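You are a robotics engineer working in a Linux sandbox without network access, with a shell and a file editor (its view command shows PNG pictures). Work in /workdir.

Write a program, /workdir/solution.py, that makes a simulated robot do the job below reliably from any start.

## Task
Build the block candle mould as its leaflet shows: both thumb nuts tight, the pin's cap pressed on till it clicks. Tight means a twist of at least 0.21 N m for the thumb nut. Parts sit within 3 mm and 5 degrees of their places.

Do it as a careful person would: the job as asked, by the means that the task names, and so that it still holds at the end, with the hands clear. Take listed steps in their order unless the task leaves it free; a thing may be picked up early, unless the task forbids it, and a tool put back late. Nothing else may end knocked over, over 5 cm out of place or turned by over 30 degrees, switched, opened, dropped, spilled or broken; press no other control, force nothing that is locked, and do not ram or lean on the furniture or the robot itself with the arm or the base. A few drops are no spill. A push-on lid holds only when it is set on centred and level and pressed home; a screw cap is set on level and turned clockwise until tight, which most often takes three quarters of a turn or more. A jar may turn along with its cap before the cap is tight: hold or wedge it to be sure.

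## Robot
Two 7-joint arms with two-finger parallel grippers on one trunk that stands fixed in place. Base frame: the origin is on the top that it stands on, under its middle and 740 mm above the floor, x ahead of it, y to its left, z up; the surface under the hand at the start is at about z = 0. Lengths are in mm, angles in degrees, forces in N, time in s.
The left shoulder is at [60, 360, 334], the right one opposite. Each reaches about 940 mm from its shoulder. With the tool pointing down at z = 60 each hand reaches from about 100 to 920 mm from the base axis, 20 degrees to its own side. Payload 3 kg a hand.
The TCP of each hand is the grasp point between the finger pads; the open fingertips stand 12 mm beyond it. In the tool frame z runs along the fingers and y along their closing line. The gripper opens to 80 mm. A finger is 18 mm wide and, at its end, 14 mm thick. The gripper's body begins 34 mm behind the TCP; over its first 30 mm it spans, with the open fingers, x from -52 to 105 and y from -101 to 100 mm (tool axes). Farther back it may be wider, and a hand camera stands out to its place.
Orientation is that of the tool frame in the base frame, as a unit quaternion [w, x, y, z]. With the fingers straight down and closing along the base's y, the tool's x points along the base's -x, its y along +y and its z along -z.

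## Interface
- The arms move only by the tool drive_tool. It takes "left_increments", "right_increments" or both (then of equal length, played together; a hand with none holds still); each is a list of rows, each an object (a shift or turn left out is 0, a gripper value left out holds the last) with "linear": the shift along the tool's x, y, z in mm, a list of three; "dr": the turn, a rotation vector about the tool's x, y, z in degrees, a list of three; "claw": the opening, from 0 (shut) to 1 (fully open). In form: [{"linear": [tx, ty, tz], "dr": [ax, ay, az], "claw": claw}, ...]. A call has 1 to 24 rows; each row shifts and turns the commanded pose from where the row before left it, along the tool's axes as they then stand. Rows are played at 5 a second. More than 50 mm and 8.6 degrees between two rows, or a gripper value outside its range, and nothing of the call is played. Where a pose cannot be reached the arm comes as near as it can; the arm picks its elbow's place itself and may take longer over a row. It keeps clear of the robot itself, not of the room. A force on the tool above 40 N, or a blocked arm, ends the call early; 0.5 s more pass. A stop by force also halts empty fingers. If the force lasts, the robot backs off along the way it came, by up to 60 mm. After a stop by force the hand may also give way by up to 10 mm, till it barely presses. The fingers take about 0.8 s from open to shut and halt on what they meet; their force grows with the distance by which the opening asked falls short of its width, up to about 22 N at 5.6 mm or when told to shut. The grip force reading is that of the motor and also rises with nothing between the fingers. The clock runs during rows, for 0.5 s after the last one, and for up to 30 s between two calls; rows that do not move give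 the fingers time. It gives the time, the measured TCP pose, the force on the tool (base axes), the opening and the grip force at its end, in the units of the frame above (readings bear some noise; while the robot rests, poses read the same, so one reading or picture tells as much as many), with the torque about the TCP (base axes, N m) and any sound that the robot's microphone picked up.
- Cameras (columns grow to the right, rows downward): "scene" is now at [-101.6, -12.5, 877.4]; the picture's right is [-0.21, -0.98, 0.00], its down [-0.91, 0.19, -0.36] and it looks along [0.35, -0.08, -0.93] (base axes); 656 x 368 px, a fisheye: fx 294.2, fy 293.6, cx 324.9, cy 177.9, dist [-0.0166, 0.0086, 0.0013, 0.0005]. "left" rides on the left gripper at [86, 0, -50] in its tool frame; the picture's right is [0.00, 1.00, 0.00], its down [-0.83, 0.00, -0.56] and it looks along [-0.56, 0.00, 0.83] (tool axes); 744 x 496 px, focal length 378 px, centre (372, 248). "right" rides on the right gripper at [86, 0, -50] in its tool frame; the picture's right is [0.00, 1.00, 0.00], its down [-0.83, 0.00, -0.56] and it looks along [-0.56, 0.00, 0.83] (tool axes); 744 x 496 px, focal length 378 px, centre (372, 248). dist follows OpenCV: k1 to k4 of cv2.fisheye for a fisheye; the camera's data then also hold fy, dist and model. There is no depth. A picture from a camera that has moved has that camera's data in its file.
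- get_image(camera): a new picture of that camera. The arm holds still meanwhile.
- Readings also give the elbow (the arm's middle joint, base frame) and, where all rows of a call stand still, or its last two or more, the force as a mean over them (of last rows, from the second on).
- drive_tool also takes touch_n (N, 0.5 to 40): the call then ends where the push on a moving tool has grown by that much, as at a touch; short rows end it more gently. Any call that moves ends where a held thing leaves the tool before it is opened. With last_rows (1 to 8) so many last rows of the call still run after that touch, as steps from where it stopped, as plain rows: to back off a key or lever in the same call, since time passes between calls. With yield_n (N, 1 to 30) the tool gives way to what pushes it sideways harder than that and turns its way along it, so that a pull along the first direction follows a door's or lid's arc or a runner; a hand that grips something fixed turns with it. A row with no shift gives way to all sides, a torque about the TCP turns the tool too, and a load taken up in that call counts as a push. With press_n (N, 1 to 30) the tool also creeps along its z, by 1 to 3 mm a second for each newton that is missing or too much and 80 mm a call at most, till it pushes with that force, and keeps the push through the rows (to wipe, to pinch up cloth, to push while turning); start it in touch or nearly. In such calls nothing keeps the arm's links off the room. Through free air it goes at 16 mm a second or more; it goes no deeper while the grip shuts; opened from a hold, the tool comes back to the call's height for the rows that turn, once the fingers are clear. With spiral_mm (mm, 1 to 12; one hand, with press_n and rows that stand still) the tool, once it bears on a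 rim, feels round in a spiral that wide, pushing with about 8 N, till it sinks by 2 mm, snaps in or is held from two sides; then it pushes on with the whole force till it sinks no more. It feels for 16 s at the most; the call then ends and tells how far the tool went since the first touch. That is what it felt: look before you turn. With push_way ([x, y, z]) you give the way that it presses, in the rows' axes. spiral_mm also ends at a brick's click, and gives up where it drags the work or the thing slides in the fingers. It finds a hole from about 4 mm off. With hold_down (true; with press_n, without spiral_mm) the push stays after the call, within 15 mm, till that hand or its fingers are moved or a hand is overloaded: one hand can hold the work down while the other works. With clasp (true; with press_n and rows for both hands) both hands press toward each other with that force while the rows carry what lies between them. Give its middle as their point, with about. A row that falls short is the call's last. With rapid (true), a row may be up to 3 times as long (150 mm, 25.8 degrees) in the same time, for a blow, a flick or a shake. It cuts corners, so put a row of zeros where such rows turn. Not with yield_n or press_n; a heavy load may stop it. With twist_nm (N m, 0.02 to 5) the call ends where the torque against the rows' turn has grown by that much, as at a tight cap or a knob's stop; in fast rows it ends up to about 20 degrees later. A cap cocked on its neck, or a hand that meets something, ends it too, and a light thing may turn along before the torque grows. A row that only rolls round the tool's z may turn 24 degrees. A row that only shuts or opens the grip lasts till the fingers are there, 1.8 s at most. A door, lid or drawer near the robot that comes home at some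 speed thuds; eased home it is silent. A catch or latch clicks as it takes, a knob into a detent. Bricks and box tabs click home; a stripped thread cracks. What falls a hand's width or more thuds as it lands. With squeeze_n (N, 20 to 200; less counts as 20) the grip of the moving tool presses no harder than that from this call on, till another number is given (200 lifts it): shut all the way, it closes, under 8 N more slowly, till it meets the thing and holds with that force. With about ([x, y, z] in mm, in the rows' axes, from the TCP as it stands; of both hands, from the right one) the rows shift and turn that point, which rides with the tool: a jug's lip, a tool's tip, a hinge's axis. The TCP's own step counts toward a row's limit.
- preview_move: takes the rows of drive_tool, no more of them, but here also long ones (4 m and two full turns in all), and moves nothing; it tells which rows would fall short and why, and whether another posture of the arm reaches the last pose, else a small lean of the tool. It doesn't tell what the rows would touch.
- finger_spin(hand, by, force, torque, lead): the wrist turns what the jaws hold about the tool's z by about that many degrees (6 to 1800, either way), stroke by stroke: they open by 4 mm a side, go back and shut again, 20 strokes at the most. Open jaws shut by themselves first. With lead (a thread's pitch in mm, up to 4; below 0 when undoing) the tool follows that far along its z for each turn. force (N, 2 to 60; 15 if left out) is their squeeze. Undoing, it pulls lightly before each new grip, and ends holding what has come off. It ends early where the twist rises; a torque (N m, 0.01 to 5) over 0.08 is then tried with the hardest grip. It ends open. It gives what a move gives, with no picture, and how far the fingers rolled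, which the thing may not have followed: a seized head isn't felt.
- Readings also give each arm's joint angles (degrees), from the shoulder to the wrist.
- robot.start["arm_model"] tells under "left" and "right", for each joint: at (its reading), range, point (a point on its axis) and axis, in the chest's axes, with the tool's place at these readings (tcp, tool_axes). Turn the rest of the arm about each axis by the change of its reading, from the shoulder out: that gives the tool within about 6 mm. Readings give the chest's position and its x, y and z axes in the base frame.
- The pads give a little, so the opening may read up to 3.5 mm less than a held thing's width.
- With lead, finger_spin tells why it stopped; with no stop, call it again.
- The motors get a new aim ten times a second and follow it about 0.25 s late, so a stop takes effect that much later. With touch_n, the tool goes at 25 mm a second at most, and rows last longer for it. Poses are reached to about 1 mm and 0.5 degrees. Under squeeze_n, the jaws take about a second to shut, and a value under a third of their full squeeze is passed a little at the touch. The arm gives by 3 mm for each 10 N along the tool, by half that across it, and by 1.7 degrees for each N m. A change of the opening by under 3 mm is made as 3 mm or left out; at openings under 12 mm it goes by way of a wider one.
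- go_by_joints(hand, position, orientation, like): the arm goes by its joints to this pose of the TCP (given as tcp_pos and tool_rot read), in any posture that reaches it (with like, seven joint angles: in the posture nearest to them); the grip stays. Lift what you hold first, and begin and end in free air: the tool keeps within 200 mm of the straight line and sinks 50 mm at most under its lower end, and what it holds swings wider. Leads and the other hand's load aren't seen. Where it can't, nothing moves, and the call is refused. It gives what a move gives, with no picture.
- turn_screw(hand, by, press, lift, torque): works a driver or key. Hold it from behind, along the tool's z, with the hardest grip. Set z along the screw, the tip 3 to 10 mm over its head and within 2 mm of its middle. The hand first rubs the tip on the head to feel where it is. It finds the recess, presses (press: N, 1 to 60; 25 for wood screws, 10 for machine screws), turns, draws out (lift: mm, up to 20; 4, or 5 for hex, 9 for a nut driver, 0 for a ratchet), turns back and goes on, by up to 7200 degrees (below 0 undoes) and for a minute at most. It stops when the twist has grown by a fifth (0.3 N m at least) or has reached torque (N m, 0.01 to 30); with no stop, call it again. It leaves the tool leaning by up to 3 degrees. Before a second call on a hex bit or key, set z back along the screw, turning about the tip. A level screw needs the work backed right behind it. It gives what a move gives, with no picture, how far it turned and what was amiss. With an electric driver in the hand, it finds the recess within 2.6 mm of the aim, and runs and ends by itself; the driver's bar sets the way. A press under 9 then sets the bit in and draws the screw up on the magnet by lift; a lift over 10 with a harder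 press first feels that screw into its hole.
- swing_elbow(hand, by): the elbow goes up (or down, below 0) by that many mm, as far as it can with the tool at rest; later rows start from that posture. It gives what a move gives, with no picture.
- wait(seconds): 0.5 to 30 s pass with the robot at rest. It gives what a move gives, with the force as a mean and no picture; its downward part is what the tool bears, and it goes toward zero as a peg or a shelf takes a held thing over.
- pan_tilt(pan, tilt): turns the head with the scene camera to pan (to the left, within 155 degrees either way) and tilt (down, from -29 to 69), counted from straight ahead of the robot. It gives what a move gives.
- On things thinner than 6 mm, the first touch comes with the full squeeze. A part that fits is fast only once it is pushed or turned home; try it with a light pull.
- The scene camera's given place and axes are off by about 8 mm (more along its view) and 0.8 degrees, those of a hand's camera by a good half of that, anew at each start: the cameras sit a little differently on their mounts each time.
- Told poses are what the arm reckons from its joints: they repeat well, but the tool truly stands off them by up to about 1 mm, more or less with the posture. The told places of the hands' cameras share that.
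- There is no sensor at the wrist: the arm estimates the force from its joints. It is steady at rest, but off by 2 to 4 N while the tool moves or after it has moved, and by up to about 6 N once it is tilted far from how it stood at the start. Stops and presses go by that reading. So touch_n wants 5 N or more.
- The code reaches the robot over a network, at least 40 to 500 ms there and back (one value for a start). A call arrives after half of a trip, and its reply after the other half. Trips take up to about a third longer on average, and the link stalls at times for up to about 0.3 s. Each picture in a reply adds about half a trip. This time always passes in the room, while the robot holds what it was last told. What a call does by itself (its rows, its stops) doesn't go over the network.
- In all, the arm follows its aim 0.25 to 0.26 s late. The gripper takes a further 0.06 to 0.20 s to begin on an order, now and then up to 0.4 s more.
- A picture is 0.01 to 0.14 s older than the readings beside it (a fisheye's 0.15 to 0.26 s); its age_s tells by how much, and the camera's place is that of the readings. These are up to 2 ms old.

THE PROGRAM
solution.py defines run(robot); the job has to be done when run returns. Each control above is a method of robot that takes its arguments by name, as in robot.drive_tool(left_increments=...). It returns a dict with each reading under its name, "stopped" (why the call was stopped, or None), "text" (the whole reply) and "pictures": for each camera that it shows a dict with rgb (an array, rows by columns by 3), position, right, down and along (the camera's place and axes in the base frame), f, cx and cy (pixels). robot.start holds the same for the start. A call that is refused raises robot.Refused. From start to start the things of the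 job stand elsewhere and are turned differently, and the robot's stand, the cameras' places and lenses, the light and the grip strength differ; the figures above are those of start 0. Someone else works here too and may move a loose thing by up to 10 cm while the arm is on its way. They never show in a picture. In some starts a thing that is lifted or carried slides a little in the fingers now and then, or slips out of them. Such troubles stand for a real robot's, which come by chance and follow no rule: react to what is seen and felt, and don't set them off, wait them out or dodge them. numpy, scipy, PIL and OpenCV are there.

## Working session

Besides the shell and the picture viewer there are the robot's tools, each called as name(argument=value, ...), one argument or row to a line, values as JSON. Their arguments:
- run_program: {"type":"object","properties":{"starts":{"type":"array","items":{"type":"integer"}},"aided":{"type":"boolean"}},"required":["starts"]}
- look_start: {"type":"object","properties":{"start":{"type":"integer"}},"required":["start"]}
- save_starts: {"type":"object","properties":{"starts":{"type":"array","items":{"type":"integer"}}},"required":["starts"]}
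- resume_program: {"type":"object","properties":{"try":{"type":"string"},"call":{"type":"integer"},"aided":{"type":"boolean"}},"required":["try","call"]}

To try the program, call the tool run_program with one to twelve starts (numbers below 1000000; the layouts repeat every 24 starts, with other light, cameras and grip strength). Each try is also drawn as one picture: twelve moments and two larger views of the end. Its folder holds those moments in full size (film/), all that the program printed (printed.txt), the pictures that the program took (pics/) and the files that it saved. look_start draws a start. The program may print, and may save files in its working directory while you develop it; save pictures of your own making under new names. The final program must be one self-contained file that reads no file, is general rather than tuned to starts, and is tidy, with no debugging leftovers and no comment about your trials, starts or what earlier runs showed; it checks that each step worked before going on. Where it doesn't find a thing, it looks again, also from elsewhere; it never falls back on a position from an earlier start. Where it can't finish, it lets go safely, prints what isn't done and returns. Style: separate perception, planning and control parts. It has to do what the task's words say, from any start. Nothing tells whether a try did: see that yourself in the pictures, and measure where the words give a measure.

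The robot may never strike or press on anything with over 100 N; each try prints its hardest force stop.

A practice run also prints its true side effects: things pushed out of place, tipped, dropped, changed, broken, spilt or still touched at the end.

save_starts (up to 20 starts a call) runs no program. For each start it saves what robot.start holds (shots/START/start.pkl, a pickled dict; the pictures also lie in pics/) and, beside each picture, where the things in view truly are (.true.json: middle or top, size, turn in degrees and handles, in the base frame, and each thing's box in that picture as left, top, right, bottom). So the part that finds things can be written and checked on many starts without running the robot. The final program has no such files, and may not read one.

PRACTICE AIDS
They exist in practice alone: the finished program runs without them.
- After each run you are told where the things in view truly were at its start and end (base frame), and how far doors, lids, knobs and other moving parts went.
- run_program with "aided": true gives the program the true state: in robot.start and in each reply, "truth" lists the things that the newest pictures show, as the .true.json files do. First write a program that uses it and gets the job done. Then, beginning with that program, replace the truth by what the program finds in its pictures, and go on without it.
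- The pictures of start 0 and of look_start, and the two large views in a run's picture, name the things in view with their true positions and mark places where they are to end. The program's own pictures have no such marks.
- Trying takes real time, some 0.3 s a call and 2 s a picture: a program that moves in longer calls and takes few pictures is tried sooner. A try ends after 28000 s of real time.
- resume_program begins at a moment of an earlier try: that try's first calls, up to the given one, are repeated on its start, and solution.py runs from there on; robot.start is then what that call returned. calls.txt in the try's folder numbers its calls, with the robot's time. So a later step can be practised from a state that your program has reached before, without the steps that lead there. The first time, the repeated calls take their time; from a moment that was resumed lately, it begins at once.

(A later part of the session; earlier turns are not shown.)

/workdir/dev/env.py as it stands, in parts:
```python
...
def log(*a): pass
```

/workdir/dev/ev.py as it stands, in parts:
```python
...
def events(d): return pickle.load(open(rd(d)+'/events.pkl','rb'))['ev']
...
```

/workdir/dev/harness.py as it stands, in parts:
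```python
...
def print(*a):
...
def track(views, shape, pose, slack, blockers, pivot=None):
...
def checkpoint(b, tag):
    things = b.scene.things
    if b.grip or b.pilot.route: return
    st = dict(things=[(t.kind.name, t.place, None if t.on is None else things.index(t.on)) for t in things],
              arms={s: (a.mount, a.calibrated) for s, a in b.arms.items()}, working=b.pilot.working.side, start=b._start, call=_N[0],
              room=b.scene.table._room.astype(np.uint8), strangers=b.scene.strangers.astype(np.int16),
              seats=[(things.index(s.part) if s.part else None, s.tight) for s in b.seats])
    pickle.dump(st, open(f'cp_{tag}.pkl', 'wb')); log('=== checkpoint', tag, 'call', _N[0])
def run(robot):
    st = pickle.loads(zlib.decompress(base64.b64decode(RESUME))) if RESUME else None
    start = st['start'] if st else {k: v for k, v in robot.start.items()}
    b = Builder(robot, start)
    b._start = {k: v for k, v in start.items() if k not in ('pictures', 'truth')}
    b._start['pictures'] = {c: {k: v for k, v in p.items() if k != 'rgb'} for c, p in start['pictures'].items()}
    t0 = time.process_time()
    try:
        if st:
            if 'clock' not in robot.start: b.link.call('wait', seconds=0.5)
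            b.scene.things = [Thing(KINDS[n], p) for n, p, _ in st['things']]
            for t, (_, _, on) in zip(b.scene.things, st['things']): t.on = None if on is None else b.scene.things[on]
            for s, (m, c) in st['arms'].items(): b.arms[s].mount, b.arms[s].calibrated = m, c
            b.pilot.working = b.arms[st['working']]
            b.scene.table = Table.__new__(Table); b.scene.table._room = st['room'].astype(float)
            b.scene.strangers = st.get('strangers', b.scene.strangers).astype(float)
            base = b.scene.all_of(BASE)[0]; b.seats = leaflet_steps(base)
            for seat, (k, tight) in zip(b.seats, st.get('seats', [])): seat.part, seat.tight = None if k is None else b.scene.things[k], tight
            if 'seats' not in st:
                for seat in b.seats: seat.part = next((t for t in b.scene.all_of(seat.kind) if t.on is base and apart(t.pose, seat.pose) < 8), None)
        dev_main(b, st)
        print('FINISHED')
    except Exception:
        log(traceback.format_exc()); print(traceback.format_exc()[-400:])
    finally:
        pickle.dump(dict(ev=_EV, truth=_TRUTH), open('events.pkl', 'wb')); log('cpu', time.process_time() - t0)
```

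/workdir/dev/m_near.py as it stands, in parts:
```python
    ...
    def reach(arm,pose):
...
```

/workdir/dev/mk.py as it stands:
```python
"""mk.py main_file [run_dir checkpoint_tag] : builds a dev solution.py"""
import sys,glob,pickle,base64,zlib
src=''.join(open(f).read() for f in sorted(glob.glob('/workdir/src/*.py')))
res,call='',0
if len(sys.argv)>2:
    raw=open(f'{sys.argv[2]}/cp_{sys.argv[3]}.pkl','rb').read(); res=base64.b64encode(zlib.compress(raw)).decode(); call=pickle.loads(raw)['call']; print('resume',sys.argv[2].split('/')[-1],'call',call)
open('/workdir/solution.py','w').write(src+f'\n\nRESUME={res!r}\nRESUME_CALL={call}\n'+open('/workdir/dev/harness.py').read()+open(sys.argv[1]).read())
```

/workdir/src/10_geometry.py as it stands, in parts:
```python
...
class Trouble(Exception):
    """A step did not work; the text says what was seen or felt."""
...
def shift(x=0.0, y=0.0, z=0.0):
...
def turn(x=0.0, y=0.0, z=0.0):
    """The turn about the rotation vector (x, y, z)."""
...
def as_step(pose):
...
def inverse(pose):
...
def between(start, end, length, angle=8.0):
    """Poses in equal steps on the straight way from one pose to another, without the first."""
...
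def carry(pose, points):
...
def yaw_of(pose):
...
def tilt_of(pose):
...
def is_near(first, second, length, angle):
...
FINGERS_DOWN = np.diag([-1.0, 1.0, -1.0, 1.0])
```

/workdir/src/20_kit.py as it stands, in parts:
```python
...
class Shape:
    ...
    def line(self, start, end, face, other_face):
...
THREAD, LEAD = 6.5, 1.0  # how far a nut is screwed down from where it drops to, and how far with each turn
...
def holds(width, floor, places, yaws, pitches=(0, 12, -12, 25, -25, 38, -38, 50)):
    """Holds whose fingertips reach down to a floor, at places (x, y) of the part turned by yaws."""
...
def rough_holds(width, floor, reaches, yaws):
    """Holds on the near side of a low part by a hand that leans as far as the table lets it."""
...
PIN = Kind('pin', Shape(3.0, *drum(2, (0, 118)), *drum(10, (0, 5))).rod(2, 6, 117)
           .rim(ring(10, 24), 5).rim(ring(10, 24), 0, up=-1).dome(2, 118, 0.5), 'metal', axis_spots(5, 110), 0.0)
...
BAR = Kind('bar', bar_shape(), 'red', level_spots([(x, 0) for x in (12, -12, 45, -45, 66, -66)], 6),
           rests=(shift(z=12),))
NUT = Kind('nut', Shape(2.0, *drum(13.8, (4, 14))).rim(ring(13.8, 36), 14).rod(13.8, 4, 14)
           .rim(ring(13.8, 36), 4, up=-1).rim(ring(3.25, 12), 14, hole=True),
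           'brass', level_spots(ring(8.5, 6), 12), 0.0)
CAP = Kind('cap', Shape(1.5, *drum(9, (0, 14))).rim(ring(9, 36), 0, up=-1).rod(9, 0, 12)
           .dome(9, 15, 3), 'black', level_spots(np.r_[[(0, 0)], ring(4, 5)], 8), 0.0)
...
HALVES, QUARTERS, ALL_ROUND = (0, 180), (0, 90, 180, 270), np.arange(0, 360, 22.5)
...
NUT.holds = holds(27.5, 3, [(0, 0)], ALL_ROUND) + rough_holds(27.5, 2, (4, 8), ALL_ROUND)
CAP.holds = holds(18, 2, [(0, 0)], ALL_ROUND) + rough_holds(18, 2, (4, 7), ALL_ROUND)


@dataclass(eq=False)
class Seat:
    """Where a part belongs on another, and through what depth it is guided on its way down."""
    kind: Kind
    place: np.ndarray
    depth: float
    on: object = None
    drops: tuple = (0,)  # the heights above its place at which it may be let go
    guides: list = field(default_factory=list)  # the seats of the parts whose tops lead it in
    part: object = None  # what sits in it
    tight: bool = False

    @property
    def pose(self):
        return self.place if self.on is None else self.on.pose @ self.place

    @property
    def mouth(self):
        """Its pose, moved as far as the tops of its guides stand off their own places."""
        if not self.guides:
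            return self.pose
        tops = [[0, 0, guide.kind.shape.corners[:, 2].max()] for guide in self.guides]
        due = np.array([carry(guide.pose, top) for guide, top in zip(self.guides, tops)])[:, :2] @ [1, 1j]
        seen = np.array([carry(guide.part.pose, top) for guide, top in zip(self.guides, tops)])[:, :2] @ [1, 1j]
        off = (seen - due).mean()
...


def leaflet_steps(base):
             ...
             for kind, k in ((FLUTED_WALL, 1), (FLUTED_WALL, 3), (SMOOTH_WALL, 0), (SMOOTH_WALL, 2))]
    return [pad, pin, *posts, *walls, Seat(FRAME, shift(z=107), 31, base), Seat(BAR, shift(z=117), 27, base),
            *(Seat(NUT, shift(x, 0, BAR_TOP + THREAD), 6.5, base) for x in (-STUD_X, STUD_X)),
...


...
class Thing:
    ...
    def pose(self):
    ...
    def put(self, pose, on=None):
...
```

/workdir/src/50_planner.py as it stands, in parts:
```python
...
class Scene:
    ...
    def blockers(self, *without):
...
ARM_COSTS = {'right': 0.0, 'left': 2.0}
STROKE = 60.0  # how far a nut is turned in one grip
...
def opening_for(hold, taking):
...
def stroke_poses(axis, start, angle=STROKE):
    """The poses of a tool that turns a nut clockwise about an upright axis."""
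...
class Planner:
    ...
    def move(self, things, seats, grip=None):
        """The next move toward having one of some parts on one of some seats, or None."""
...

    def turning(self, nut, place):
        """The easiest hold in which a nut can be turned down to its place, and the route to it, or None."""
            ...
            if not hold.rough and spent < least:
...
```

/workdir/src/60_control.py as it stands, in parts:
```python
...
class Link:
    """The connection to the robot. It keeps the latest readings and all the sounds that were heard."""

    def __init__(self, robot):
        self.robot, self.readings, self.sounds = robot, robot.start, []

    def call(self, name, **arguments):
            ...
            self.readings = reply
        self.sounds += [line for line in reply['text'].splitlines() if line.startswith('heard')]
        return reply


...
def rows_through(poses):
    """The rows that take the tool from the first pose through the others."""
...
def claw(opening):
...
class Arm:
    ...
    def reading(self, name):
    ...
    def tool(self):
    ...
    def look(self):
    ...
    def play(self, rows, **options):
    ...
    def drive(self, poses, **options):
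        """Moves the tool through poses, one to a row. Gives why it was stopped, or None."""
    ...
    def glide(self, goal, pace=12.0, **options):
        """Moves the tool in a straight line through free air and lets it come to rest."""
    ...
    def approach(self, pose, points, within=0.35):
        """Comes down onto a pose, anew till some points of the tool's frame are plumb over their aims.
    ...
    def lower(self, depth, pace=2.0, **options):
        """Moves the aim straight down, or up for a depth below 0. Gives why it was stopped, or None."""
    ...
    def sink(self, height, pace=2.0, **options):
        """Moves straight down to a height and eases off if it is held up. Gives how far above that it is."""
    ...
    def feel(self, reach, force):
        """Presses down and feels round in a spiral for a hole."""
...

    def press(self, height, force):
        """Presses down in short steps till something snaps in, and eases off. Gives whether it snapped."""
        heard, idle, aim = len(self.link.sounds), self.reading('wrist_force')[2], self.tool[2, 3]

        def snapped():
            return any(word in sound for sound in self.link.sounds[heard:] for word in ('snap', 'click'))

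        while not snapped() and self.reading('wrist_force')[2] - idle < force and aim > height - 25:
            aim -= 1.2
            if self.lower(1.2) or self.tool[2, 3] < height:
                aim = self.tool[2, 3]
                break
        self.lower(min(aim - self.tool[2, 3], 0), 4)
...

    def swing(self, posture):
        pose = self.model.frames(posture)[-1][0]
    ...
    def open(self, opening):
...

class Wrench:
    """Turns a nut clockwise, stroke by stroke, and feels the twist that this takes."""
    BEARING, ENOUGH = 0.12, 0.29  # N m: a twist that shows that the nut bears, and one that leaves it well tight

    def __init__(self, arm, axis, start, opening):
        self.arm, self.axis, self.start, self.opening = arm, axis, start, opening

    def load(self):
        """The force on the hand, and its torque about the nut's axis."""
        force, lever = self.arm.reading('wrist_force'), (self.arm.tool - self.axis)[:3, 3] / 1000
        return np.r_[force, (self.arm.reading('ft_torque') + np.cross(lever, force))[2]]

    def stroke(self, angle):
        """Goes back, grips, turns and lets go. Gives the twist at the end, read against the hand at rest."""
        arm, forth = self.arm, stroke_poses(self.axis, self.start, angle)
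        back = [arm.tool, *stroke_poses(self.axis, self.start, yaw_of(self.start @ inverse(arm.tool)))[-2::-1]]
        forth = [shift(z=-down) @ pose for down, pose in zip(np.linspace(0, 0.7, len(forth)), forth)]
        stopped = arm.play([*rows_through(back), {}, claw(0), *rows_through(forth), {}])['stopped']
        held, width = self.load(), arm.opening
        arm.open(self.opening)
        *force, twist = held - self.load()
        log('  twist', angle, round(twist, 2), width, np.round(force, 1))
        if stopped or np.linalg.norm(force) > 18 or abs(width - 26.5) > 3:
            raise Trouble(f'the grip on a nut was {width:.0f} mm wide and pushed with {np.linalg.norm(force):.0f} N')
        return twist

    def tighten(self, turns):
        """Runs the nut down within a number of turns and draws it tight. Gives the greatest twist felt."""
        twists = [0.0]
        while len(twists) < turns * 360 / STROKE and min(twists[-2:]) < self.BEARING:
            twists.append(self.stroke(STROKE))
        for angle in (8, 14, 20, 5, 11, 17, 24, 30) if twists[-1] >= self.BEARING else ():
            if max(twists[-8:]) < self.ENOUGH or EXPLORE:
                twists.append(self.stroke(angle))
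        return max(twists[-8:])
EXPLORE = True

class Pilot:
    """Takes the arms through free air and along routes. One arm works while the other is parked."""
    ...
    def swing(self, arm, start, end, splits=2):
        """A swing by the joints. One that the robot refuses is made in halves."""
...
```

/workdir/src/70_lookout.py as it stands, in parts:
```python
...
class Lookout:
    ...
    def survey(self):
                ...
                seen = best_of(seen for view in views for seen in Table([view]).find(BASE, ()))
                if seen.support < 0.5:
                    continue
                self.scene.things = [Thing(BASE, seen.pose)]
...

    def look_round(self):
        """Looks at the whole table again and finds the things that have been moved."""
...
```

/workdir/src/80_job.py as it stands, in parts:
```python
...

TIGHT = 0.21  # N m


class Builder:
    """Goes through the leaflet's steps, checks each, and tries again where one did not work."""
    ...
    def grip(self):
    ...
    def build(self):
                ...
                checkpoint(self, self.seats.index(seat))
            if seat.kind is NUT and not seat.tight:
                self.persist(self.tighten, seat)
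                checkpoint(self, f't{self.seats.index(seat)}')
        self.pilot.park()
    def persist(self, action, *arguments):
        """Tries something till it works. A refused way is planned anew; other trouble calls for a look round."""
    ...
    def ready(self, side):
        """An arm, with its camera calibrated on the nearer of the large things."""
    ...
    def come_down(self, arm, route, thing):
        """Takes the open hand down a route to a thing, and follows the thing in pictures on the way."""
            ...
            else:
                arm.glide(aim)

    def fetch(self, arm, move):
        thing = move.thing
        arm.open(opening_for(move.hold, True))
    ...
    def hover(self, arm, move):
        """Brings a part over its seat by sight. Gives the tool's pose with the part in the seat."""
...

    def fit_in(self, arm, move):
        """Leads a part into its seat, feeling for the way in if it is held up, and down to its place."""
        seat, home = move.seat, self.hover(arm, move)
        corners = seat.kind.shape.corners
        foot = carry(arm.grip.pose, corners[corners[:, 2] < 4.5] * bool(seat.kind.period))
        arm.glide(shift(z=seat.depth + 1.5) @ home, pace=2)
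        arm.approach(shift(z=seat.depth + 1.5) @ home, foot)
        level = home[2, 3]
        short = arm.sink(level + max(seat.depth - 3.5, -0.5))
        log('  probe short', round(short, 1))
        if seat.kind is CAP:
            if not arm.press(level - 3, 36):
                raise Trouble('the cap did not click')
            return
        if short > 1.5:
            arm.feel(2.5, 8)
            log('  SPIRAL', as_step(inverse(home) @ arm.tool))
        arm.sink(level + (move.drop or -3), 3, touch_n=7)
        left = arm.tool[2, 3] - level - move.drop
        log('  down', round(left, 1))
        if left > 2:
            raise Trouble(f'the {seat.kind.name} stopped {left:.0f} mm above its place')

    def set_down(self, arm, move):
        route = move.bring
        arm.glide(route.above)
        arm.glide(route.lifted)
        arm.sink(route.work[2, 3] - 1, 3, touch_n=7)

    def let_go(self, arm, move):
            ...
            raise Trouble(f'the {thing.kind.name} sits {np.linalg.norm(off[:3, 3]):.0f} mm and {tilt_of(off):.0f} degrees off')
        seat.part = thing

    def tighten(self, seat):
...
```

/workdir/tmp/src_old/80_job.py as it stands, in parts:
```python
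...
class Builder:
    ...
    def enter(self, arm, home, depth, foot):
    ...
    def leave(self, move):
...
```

View /workdir/tmp/m.png

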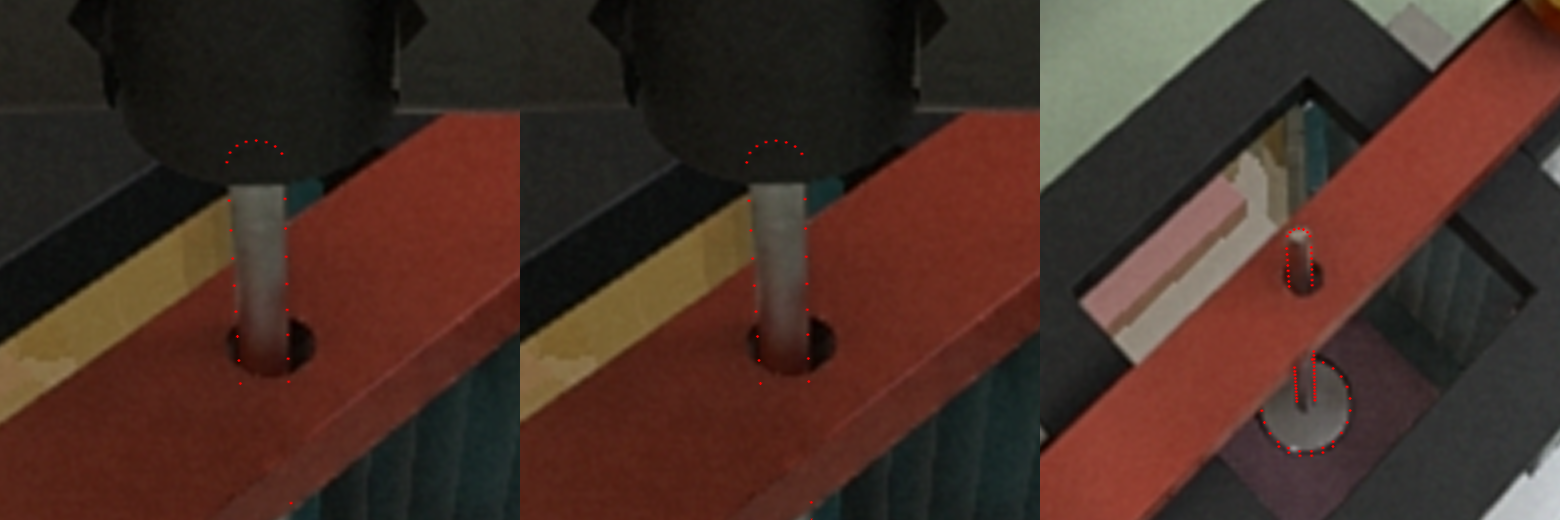

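```bash
cd /workdir; python3 - <<'E'
p='src/60_control.py'; s=open(p).read()
a=s.index('class Wrench'); b=s.index('class Pilot')
s=s[:a]+'''class Wrench:
    """Turns a nut clockwise with the hardest grip, stroke by stroke, from the pose that the hand has."""

    def __init__(self, arm, axis, opening):
        self.arm, self.axis, self.start, self.opening = arm, axis, arm.tool, opening

    def stroke(self, **options):
        """Grips, turns, lets go and turns back. Gives whether a twist ended the turn."""
        arm, poses = self.arm, stroke_poses(self.axis, self.start)
        poses = [shift(z=-down) @ pose for down, pose in zip(np.linspace(0, 0.7, len(poses)), poses)]
        if not is_near(arm.tool, self.start, 1.8, 2):
            arm.glide(self.start)
        stopped = arm.play([claw(0), *rows_through(poses)], **options)['stopped']
        width, push = arm.opening, np.linalg.norm(arm.reading('wrist_force'))
        log('  stroke', options, stopped, width, round(push), round(yaw_of(self.start @ inverse(arm.tool))))
        if stopped:
            poses = [*stroke_poses(self.axis, self.start, yaw_of(self.start @ inverse(arm.tool)))[:-1], arm.tool]
        arm.play([claw(self.opening), *rows_through(poses[::-1])])
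        if push > 22 or abs(width - 26.5) > 3:
            raise Trouble(f'the grip on a nut was {width:.0f} mm wide and pushed with {push:.0f} N')
        return bool(stopped)

    def tighten(self, gap, twist):
        """Runs the nut down through a gap and draws it on till the fingers slip. Gives whether it took the twist."""
        for _ in range(int((gap - 0.6) / LEAD * 360 / STROKE)):
            self.stroke()
        felt = []
        while len(felt) < 20 and sum(felt[-4:]) < 3:
            felt.append(self.stroke(twist_nm=twist))
        for _ in range(3):
            self.stroke()
        return sum(felt[-4:]) >= 3


'''+s[b:]
a=s.index('    def press(self'); b=s.index('    def swing(self, posture)')
s=s[:a]+'''    def press(self, height, force):
        """Presses down in short steps, no lower than a height, till something clicks, and eases off."""
        clicks, idle, aim = self.link.clicks, self.reading('wrist_force')[2], self.tool[2, 3]
        while self.link.clicks == clicks and self.reading('wrist_force')[2] - idle < force and aim > height - 25:
            aim -= 1.2
            if self.lower(1.2):
                return
            if self.tool[2, 3] < height:
                break
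        self.lower(min(aim - self.tool[2, 3], 0), 4)

'''+s[b:]
s=s.replace('''    """The connection to the robot. It keeps the latest readings and all the sounds that were heard."""''','''    """The connection to the robot. It keeps the latest readings and counts the clicks that were heard."""''')
s=s.replace("self.robot, self.readings, self.sounds = robot, robot.start, []","self.robot, self.readings, self.clicks = robot, robot.start, 0")
s=s.replace('''        self.sounds += [line for line in reply['text'].splitlines() if line.startswith('heard')]
''','''        sounds = ' '.join(line for line in reply['text'].splitlines() if line.startswith('heard'))
        self.clicks += 'snap' in sounds or 'click' in sounds
''')
open(p,'w').write(s)

p='src/50_planner.py'; s=open(p).read()
a=s.index('    def turning(self')
s=s[:a]+'''    def access(self, part, place, choices, turning=False):
        """The easiest of some holds for work on a part that is built in, and the route to it."""
        clutter, best, least = self.scene.clutter(part), None, np.inf
        for side, hold in itertools.product(ARM_COSTS, choices):
            spent, work = ARM_COSTS[side] + hold.cost, place @ hold.pose
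            if not hold.rough and spent < least:
                route = self.route(side, part.kind, hold, work, 30, opening_for(hold, False), clutter, least - spent,
                                   stroke_poses(place, work)[1:] if turning else ())
                if route and spent + route.cost < least:
                    best, least = (hold, route), spent + route.cost
        if best is None:
            raise Trouble(f'neither arm has room to work on the {part.kind.name}')
        return best
'''
open(p,'w').write(s)

p='src/20_kit.py'; s=open(p).read()
s=s.replace('''CAP.holds = holds(18, 2, [(0, 0)], ALL_ROUND) + rough_holds(18, 2, (4, 7), ALL_ROUND)
''','''CAP.holds = holds(18, 2, [(0, 0)], ALL_ROUND) + rough_holds(18, 2, (4, 7), ALL_ROUND)
# Poses of the shut fingers with their tips, or the lower edge of these, just over the cap's middle.
CAP_PUSHES = [hold for pitch, x in ((0, 0), (20, 4.4), (-20, -4.4), (35, 0.5), (-35, -0.5))
              for hold in holds(0, 19, [(x, 0)], ALL_ROUND, [pitch])]
''')
s=s.replace("Seat(BAR, shift(z=117), 27, base),","Seat(BAR, shift(z=117), 27, base, guides=[pin]),")
s=s.replace("    tight: bool = False\n","    fast: bool = False  # whether that is screwed tight or has clicked home\n")
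open(p,'w').write(s)
E
python3 - <<'E'
exec(open('/workdir/dev/env.py').read())
for h in CAP_PUSHES[::16]:
    c=carry(h.pose,[[9,0,12],[-9,0,12]]); print(c[c[:,2].argmin()])
E
```

```text
[-9.  0. 19.]
[ 8.75  0.   19.  ]
[-8.75  0.   19.  ]
[ 0.99  0.   19.  ]
[-0.99  0.   19.  ]
```

```bash
cd /workdir; python3 - <<'E'
p='src/20_kit.py'; s=open(p).read()
s=s.replace("((0, 0), (20, 4.4), (-20, -4.4), (35, 0.5), (-35, -0.5))","((0, 0), (20, -4.4), (-20, 4.4), (35, -0.5), (-35, 0.5))")
open(p,'w').write(s)

p='src/80_job.py'; s=open(p).read()
s=s.replace('''            if seat.kind is NUT and not seat.tight:
                self.persist(self.tighten, seat)
''','''            if seat.kind in (NUT, CAP) and not seat.fast:
                self.persist(self.tighten if seat.kind is NUT else self.push_home, seat)
''')
s=s.replace('''                arm.glide(aim)

    def fetch''','''                arm.glide(aim)
        return views

    def fetch''')
a=s.index('    def fit_in('); b=s.index('    def set_down(')
s=s[:a]+'''    def fit_in(self, arm, move):
        """Leads a part into its seat, feeling for the way in if it is held up, and down to its place."""
        seat, home, clicks = move.seat, self.hover(arm, move), self.link.clicks
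        corners, level = seat.kind.shape.corners, home[2, 3]
        foot = carry(arm.grip.pose, corners[corners[:, 2] < 4.5] * bool(seat.kind.period))
        arm.glide(shift(z=seat.depth + 1.5) @ home, pace=2)
        arm.approach(shift(z=seat.depth + 1.5) @ home, foot)
        short = arm.sink(level + max(seat.depth - 3.5, -0.5))
        log('  probe short', round(short, 1))
        if short > 1.5:
            arm.feel(3.5 if seat.kind is CAP else 2.5, 8)
            log('  SPIRAL', as_step(inverse(home) @ arm.tool))
        if seat.kind is BAR:  # it has taken the pin's tip, and now goes over the studs
            over_studs = seat.pose @ inverse(seat.mouth) @ home
            arm.drive(between(arm.tool, shift(z=arm.tool[2, 3] - level) @ over_studs, 1))
            if arm.sink(level + seat.depth - 9.5) > 1.5:
                arm.feel(2.5, 8)
                log('  SPIRAL 2', as_step(inverse(home) @ arm.tool))
        arm.sink(level + (move.drop or -3), 3, touch_n=7)
        left = arm.tool[2, 3] - level - move.drop
        log('  down', round(left, 1))
        if left > (3.5 if seat.kind is CAP else 2):
            raise Trouble(f'the {seat.kind.name} stopped {left:.0f} mm above its place')
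        if seat.kind is CAP:
            if self.link.clicks == clicks:
                arm.press(level - 2.5, GRIP_PUSH)
            seat.fast = self.link.clicks > clicks

'''+s[b:]
s=s.replace('''        seat.part = thing
''','''        if seat.on:
            thing.put(shift(z=-off[2, 3]) @ thing.pose, seat.on)
        seat.part = thing
''')
a=s.index('    def tighten(')
s=s[:a]+'''    def reach(self, seat, place, choices, turning=False):
        """Takes a hand to a part that is built in. Gives the arm, its opening and its latest pictures."""
        hold, route = self.planner.access(seat.part, place, choices, turning)
        log('ACCESS', route.side, round(tilt_of(hold.pose @ FINGERS_DOWN)), round(route.cost, 1))
        arm, opening = self.ready(route.side), opening_for(hold, False) if hold.width else 0
        arm.open(opening)
        self.pilot.enter(route, stroke_poses(place, route.work)[4::4] if turning else ())
        return arm, opening, self.come_down(arm, route, seat.on)

    def tighten(self, seat):
        """Screws down a nut that sits on its stud, and checks its twist and its height."""
        arm, opening, views = self.reach(seat, shift(z=-THREAD) @ seat.pose, NUT.holds, turning=True)
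        gap = self.lookout.gauge(views, seat.part, shift(z=-THREAD) @ seat.pose, THREAD)
        felt = Wrench(arm, seat.pose, opening).tighten(gap, TIGHT + 0.04)
        self.pilot.leave('above')
        gap = self.lookout.gauge([arm.look()], seat.part, shift(z=-THREAD) @ seat.pose, THREAD)
        self.pilot.leave()
        if gap > 1 or not felt:
            raise Trouble(f'a nut stands {gap:.1f} mm over the bar and {"took" if felt else "did not take"} its twist')
        seat.fast = True

    def push_home(self, seat):
        """Presses with the shut fingers on a cap that sits on the pin, till it clicks."""
        clicks = self.link.clicks
        arm, _, _ = self.reach(seat, seat.part.pose, CAP_PUSHES)
        level = arm.tool[2, 3] - 4
        arm.sink(level - 1)
        arm.press(level - 4, 36)
        self.pilot.leave()
        seat.fast = self.link.clicks > clicks
        if not seat.fast:
            raise Trouble('the cap did not click')


def run(robot):
    Builder(robot, robot.start).build()
'''
s=s.replace("TIGHT = 0.21  # N m\n","TIGHT = 0.21  # N m\nGRIP_PUSH = 4\n")
open(p,'w').write(s)

p='src/70_lookout.py'; s=open(p).read()
s=s.replace('''    def look_round(self):''','''    def gauge(self, views, part, place, most):
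        """How high a part stands over a place on its stud, from nothing up to the most."""
        seen = track(views, part.kind.shape, shift(z=most / 2) @ place, np.array([0.4, 0.4, most / 3, 0.1, 0.1, 0.01]),
                     self.scene.blockers(part))
        if seen.support < 0.4:
            raise Trouble(f'the {part.kind.name} is not seen on its stud')
        part.put(seen.pose, part.on)
        log('  gauge', round(seen.pose[2, 3] - place[2, 3], 2))
        return seen.pose[2, 3] - place[2, 3]

    def look_round(self):''')
s=s.replace("if seen.support < 0.5:\n                    continue","if seen.support < 0.6:\n                    continue")
open(p,'w').write(s)

p='dev/harness.py'; s=open(p).read()
s=s.replace("s.tight)","s.fast)").replace("seat.part, seat.tight =","seat.part, seat.fast =")
s=s.replace("        dev_main(b, st)\n","""            for seat in b.seats:
                if seat.part and seat.kind is PIN: seat.part.put(seat.pose, base)
        dev_main(b, st)
""")
open(p,'w').write(s)
E
cat > dev/m_tw.py <<'E'
def _tighten(self, gap, twist):
    for _ in range(28): self.stroke()
    for k in range(24): self.stroke(twist_nm=(0.2, 0.25, 0.3)[k % 3])
    return True
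_orig = Wrench.tighten
def dev_main(b, st):
    n = [0]
    def both(self, gap, twist):
        n[0] += 1
        return (_tighten if n[0] == 1 else _orig)(self, gap, twist)
    Wrench.tighten = both
    b.build()
E
python3 dev/mk.py dev/m_tw.py runs/030_start2 12
```

```text
resume 030_start2 call 472
```

resume_program(
  try="030_start2",
  call=472,
  aided=true,
)

```text
start 2: the program ran to its end; ended at 1908 s after 495 calls; force stops 0; side effects: none; picture: runs/032_start2/film.png
truly, at the start (base frame, mm): mould base middle [385.0, -112.0, 69.0], turned 91.0 degrees; mould pad middle [167.0, -217.0, 7.0], turned -82.0 degrees; corner post middle [456.0, 151.0, 55.0], turned -86.0 degrees; corner post middle [460.0, 101.0, 55.0], turned -86.0 degrees; corner post middle [406.0, 147.0, 55.0], turned -86.0 degrees; corner post middle [410.0, 97.0, 55.0], turned -86.0 degrees; fluted mould wall middle [359.0, 118.0, 48.0], turned -86.0 degrees; fluted mould wall middle [321.0, 115.0, 48.0], turned -86.0 degrees; smooth mould wall middle [283.0, 112.0, 48.0], turned -86.0 degrees; smooth mould wall middle [245.0, 110.0, 48.0], turned -86.0 degrees; top frame middle [393.0, -332.0, 17.0], turned -80.0 degrees; centring bar middle [306.0, -347.0, 16.0], turned -80.0 degrees; thumb nut middle [156.0, -146.0, 7.0], turned -146.0 degrees; thumb nut middle [284.0, -118.0, 7.0], turned -96.0 degrees; mould leaflet middle [628.0, -55.0, 133.0], turned -92.0 degrees; light switch rocker middle [785.0, -250.0, 453.0], turned to 7.0 degrees (shut -7.0, open 7.0)
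truly, at the end (base frame, mm): mould base middle [386.0, -112.0, 69.0], turned 91.0 degrees; mould pad middle [386.0, -113.0, 24.0], turned -89.0 degrees; corner post middle [349.0, -77.0, 57.0], turned 1.0 degrees; corner post middle [350.0, -149.0, 57.0], turned 91.0 degrees; corner post middle [422.0, -148.0, 57.0], turned 91.0 degrees; corner post middle [421.0, -75.0, 57.0], turned 91.0 degrees; fluted mould wall middle [385.0, -76.0, 64.0], turned -178.0 degrees; fluted mould wall middle [386.0, -148.0, 64.0], turned 1.0 degrees; smooth mould wall middle [350.0, -113.0, 64.0], turned -89.0 degrees; smooth mould wall middle [422.0, -111.0, 64.0], turned 91.0 degrees; top frame middle [386.0, -113.0, 112.0], turned -89.0 degrees; centring bar middle [386.0, -113.0, 121.0], turned -89.0 degrees; thumb nut middle [384.0, -34.0, 132.0], turned 165.0 degrees; thumb nut middle [388.0, -190.0, 132.0], turned 75.0 degrees; pin cap middle [386.0, -113.0, 144.0], turned 57.0 degrees
truly, parts that move: light switch rocker turns from -7 (shut) to 7 (open) degrees: 7 at the start, 7 to 7 on the way, 7 at the end
Trouble: a nut stands 1.0 mm over the bar and took its twist.
Trouble: the left arm would fall short on its way down.
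Trouble: the left arm would fall short on its way down.
Trouble: the cap stopped 5 mm above its place.
Trouble: the base is not seen where it should be.
Trouble: the cap stopped 6 mm above its place.
Trouble: the cap stopped 6 mm above its place.
FINISHED
```

```bash
cd /workdir; grep "stroke\|gauge\|ACCESS\|##" runs/032_start2/log.txt | sed "s/  stroke //; s/{'twist_nm': //; s/the twist.* \([0-9.]* [0-9]* -\?[0-9]*\)$/STOP \1/; s/{} None//; s/} None//" | tr '\n' ';' | cut -c1-3000; echo; grep -m2 "twist" runs/032_start2/log.txt | cut -c1-300;  python3 - <<'E'
import pickle
d=pickle.load(open('runs/032_start2/events.pkl','rb'))
last={}
for n,t in d['truth']:
    if t['name']=='thumb nut' and t['centre'][2]>100 and t['foot_top_z'][0]<=126.5:
        k=t['centre'][1]<-100
        if last.get(k)!=t['yaw']:
            print(f"{n}:{'A' if k else 'B'}{t['yaw']:.0f}",end=' '); last[k]=t['yaw']
E
```

```text
ACCESS right 0 0.3;  gauge 6.18; 25.5 8 60; 27.1 8 60; 27.1 7 60; 25.5 4 60; 27.2 7 60; 27.1 5 60; 25.6 8 60; 27.3 8 60; 27.2 9 60; 25.6 8 60; 27.2 10 60; 27.3 9 60; 25.6 10 60; 27.0 8 60; 27.4 7 60; 25.6 9 60; 25.6 8 60; 25.6 13 60; 25.6 9 60; 25.6 4 60; 27.2 8 60; 27.3 8 60; 25.6 8 60; 27.3 7 60; 27.2 8 60; 25.6 7 60; 27.3 6 60; 27.2 7 60;0.2 25.5 10 60;0.25 27.2 9 60;0.3 27.1 7 60;0.2 25.5 9 60;0.25 27.1 8 60;0.3 27.1 8 60;0.2 25.5 12 60;0.25 26.9 11 60;0.3 27.3 12 60;0.2} stopped in row 3 (right hand): the torque grew by the amount asked; the commanded pose is now the measured one 25.6 1 2;0.25} stopped in row 3 (right hand): the torque grew by the amount asked; the commanded pose is now the measured one 25.5 3 3;0.3} stopped in row 4 (right hand): the torque grew by the amount asked; the commanded pose is now the measured one 25.5 4 5;0.2} stopped in row 4 (right hand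): the torque grew by the amount asked; the commanded pose is now the measured one 25.5 2 7;0.25} stopped in row 5 (right hand): the torque grew by the amount asked; the commanded pose is now the measured one 25.6 2 12;0.3} stopped in row 5 (right hand): the torque grew by the amount asked; the commanded pose is now the measured one 25.6 4 15;0.2} stopped in row 4 (right hand): the torque grew by the amount asked; the commanded pose is now the measured one 25.6 3 15;0.25} stopped in row 4 (right hand): the torque grew by the amount asked; the commanded pose is now the measured one 25.5 2 15;0.3} stopped in row 4 (right hand): the torque grew by the amount asked; the commanded pose is now the measured one 25.6 2 15;0.2} stopped in row 5 (right hand): the torque grew by the amount asked; the commanded pose is now the measured one 25.6 1 16;0.25} stopped in row 6 (right hand): the torque grew by the amount asked; the commanded pose is now the measured one 25.9 3 19;0.3} stopped in row 5 (right hand): the torque grew by the amount asked; the commanded pose is now the measured one 25.6 3 18;0.2} stopped in row 3 (right hand): the torque grew by the amount asked; the commanded pose is now the measured one 27.1 3 3;0.25} stopped in row 4 (right hand): the torque grew by the amount asked; the commanded pose is now the measured one 25.5 4 17;0.3} stopped in row 4 (right hand): the torque grew by the amount asked; the commanded pose is now the measured one 25.6 2 17;  gauge 0.34;ACCESS right 0 0.1;  gauge 6.14; 25.5 6 60; 27.1 7 60; 27.2 7 60; 25.6 7 60; 27.1 6 60; 27.1 5 60; 25.6 9 60; 27.1 8 60; 27.3 8 60; 25.6 9 60; 27.0 8 60; 27.4 9 60; 25.6 11 60; 25.6 6 60; 25.6 10 60; 25.6 10 60; 25.6 12 60; 27.2 7 60; 27.2 5 60; 25.6 5 60; 27.3 7 60; 27.2 5 60; 25.6 8 60; 27.2 7 60; 27.2 9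 60; 25.6 9 60; 26.8 8 60; 27.4 7 60; 25.6 7 60; 27.1 8 60; 27.1 8 60; 25.5 12 60; 25.6 9 60;0.25 25.5 10 60;0.25 25.5 10 60;0.25} stopped in row 7 (right hand): the torque grew by the amount asked; the commanded pose is now the measured one 25.5 3 41;0.25 25.5 7 60;0.25 27.1 7 60;0.25} stopped in row 9 (right ha

540 994s drive r 9 {'twist_nm': 0.2} p [ 385.8 -190.7  140.6] z [-0.01 -0.  ] F [-7.9  0.9  6.1] M [ 0.1  -0.2  -0.14] w 25.5 [ 19  -8   9 162   3  26 -29]  
  stroke {'twist_nm': 0.2} None 25.5 10 60
540:A-149 541:A-150 542:A151 544:A91 545:A90 546:A31 548:A-29 550:A-89 551:A-90 552:A-149 554:A154 556:A95 559:A89 561:A88 563:A86 565:A85 567:A78 569:A77 577:A76 579:A75 581:A74 584:A75 585:A74 586:A75 587:A74 670:A75 672:A74 675:A75 697:B-60 699:B-118 701:B-178 702:B-179 703:B122 705:B77 707:B32 709:B-13 711:B-39 713:B-105 715:B-164 717:B173 719:B168 723:B167 749:B165 752:B166 753:B165 756:B166 757:B165 
```

```bash
cd /workdir; cat > dev/lg.sh <<'E'
#!/bin/bash
# lg.sh run from_pattern count : compact log
f=$(ls -d /workdir/runs/$1* | head -1)/log.txt
n=$(grep -n -m1 -E "$2" $f | cut -d: -f1)
sed -n "$n,\$p" $f | grep -v -E "${4:-image|previ|go_by}" | head -$3 | sed -E 's/ +/ /g; s/ z \[[^]]*\]//; s/ M \[[^]]*\]//; s/ [0-9]+s drive//; s/; the commanded pose is now the measured one//; s/\[ ?(-?[0-9]+ ){6}-?[0-9]+\]//' | cut -c1-150
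E
chmod +x dev/lg.sh; grep "stroke\|gauge\|ACCESS\|##" runs/032_start2/log.txt | tail -42 | sed -E "s/  stroke //; s/\{'twist_nm': //; s/\} stopped.*one/ STOP/; s/\{\} None//; s/\} None//" | tr '\n' ';'; echo; dev/lg.sh 032 "gripped 17" 62
```

```text
 25.6 8 60; 27.2 7 60; 27.2 9 60; 25.6 9 60; 26.8 8 60; 27.4 7 60; 25.6 7 60; 27.1 8 60; 27.1 8 60; 25.5 12 60; 25.6 9 60;0.25 25.5 10 60;0.25 25.5 10 60;0.25 STOP 25.5 3 41;0.25 25.5 7 60;0.25 27.1 7 60;0.25 STOP 25.5 3 54;0.25 STOP 25.6 2 12;0.25 STOP 25.6 3 14; 25.6 6 60; 25.6 7 60; 25.6 6 60;  gauge 1.05;## Trouble: a nut stands 1.0 mm over the bar and took its twist.;ACCESS right 0 0.0;  gauge 0.31;0.25 25.5 4 60;0.25 STOP 26.8 4 6;0.25 STOP 25.6 2 15;0.25 STOP 27.0 2 3; 25.5 4 60; 25.6 4 60; 25.6 5 60;  gauge 0.82;## Trouble: the left arm would fall short on its way down.;## Trouble: the left arm would fall short on its way down.;## Trouble: the cap stopped 5 mm above its place.;## Trouble: the base is not seen where it should be.;## Trouble: the cap stopped 6 mm above its place.;## Trouble: the cap stopped 6 mm above its place.;ACCESS right 0 0.0;## FINISHED;
 gripped 17.2
817 l 6 p [ 231.4 -210.9 39.4] F [0.3 0.3 0.6] w 17.2 
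818 l 10 p [ 204.7 -125.4 78.9] F [-0.5 -0.3 1.6] w 17.2  
819 l 14 p [ 204. -125.4 329.5] F [0.9 1.4 0.3] w 17.2  
 track 58 cap [820] d [ 0.45 0.14 -0.34 0.03 -0.04 0.01] z 315.1 sup 0.21 29
 track 59 cap [820] d [ 1.51 -1.43 0.07 -2.22 -2.27 -0.01] z 315.6 sup 0.86 28
 SLID [ 1.29 -0.04 -0.04 0.01 3.17 -0. ]
MOVE cap left at [-0.77 1.17 14.26] lean 3 drop 0 cost 2.0 to [ 384.46 -111.82 136.9 ] base
822 l 1 p [ 385.1 -113.4 330.1] F [-0.2 -0.7 0.9] w 17.2 
 track 60 cap [824] d [ 0.02 -0.02 -0.11 -0. -0. 0. ] z 315.8 sup 0.75 28
 track 61 cap [824] d [-0.83 0.92 -0.73 1.31 1.33 0.01] z 315.2 sup 0.79 28
 track 62 base [824] d [ 1.55 -1.46 -0.14 0. -0. 0.15] z 0.9 sup 0.83 109
 track 63 base [824] d [ 4.46 -1.31 -0.22 0. 0.01 0.6 ] z 0.8 sup 0.8 88
 track 64 pin [824] d [-0.71 -0.12 0.07 -0.29 0.28 -0. ] z 27.0 sup 0.78 46
 track 65 pin [824] d [-1.13 -0.27 0.64 -0.39 0.6 -0. ] z 27.6 sup 0.77 48
825 l 11 p [ 384.3 -113.1 214.7] F [2.1 1.6 0.5] w 17.2  
 track 66 cap [826] d [-0.06 -0.06 -0.05 -0.02 0.02 -0. ] z 200.7 sup 0.79 28
 track 67 cap [826] d [-0.94 1.09 -0.83 1.56 1.55 0.01] z 199.9 sup 0.96 28
 SLID [-0.84 -0.1 0.83 0.02 -2.2 -0. ]
 track 68 base [824, 826] d [ 1.26 -1.49 -0.24 0. -0.01 0.29] z 0.8 sup 0.83 173
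 track 69 base [824, 826] d [ 1.21 -1.4 -0.88 0.01 -0. 0.47] z 0.2 sup 0.86 171
 track 70 pin [824, 826] d [-0.78 0.2 0.01 -0.25 0.44 0. ] z 26.8 sup 0.79 109
 track 71 pin [824, 826] d [-1.12 0.08 -0.5 -0.24 0.49 0. ] z 26.3 sup 0.79 109
827 l 8 p [ 384.8 -111.9 174.6] F [ 2.3 -0.5 2.3] w 17.2  
 track 72 cap [828] d [-0.04 -0.07 0.1 -0. 0.01 -0. ] z 159.9 sup 0.89 28
 track 73 base [826, 828] d [ 0.15 -1.45 -0.08 0. -0. 0.21] z 1.0 sup 0.75 100
 track 74 base [826, 828] d [ 0.16 -1.43 -0.58 0. -0.01 0.45] z 0.5 sup 0.8 99
 track 75 pin [826, 828] d [ 0.16 0.2 -0.12 -0.38 0.64 0. ] z 26.9 sup 0.79 114
 track 76 pin [826, 828] d [-0.95 -0.3 -2.88 -0.12 0.19 -0. ] z 24.1 sup 0.84 107
829 l 3 p [ 385.1 -112.1 166.5] F [ 0.5 -1.4 1.5] w 17.2 
 track 77 cap [830] d [-0.02 -0.07 0.09 -0.01 0.01 0. ] z 151.7 sup 0.96 28
 track 78 base [828, 830] d [ 0.41 -1.16 -0.02 0. -0. -0.01] z 1.0 sup 0.68 57
 track 79 base [828, 830] d [ 0.45 -1.22 -0.04 0.01 -0.02 0.07] z 1.0 sup 0.68 57
 track 80 pin [828, 830] d [ 0.02 -0.1 -0.02 -0.58 1.02 -0. ] z 27.0 sup 0.78 91
 track 81 pin [828, 830] d [-1.22 -0.72 -2.81 -0.21 0.29 -0. ] z 24.2 sup 0.85 86
831 l 4 p [ 383.8 -109.8 161. ] F [ 0.7 -1.1 1.4] w 17.2 
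832 l 5 p [ 384.3 -110.5 161.4] F [2.4 0.4 0.4] w 17.2 
833 l 3 p [ 384.4 -110.7 157.1] F [ 1.4 -0.2 2.1] w 17.2 
 probe short 0.6
834 l 3 {'touch_n': 7} p [ 384.5 -110.8 157.1] F [-0.4 -0.9 3.2] w 17.2 stopped in row 3 (left hand): the force on the tool changed by as much as was 
 down 5.1
## Trouble: the cap stopped 5 mm above its place.
835 l 5 p [ 384.2 -110.6 174.6] F [ 1.7 -0.2 2.2] w 17.2 
836 l 5 p [ 384.7 -113.6 215.6] F [-0.3 0.8 -0.6] w 17.2 
837 l 7 p [ 385.3 -112.9 329.4] F [1. 2.1 0.4] w 17.2  
840 r 1 p [ 390. -429.6 509.5] F [ 0.5 -1. 1.3] w 35.5 
843 r 1 p [390.4 -59.6 509.1] F [ 0.4 -1.2 0.8] w 35.5 
 track 82 base [841, 844] d [-0.22 -1.48 -0.1 0. -0.01 0.19] z 0.9 sup 0.88 432
 track 83 rack [841, 844] d [ 1.16 0.22 -0.17 -0.02 0.01 -0.23] z -0.2 sup 0.88 462
MOVE cap left at [ 0. 0. 14.] lean 0 drop 0 cost 2.0 to [ 385.74 -112.76 136.95] base
847 l 1 p [ 385.9 -112.7 330.3] F [1.7 1.1 0.7] w 17.2 
 track 84 cap [849] d [-0.02 -0.04 0.12 -0.01 0.01 -0. ] z 315.6 sup 1.0 28
 track 85 base [849] d [ 1.74 -1.03 -0.18 -0. -0. -0.01] z 0.9 sup 0.64 141
 track 86 base [849] d [ 2.62 -0.53 -0.27 0.01 -0.01 -0.51] z 0.8 sup 0.62 131
 track 87 pin [849] d [-0.21 -0.27 0.01 0.73 0.84 -0.01] z 26.9 sup 0.78 36
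 track 88 pin [849] d [-0.91 -0.32 0.37 0.74 1.28 0. ] z 27.2 sup 0.76 37
850 l 11 p [ 386. -112.9 215.1] F [1.8 0.5 0.9] w 17.2  
 track 89 cap [851] d [ 0.01 -0.01 0.12 -0. 0.01 0. ] z 200.3 sup 1.0 28
 track 90 base [849, 851] d [ 1.51 -0.77 -0.23 -0. -0. -0.13] z 0.8 sup 0.6 187
 track 91 base [849, 851] d [ 1.64 -0.41 -0.49 0.01 0. -0.41] z 0.6 sup 0.67 182
 track 92 pin [849, 851] d [-0.63 -0.55 0.06 0.3 0.38 -0. ] z 26.9 sup 0.81 83
 track 93 pin [849, 851] d [-0.74 -0.58 0.38 0.59 1.32 -0. ] z 27.2 sup 0.78 86
```

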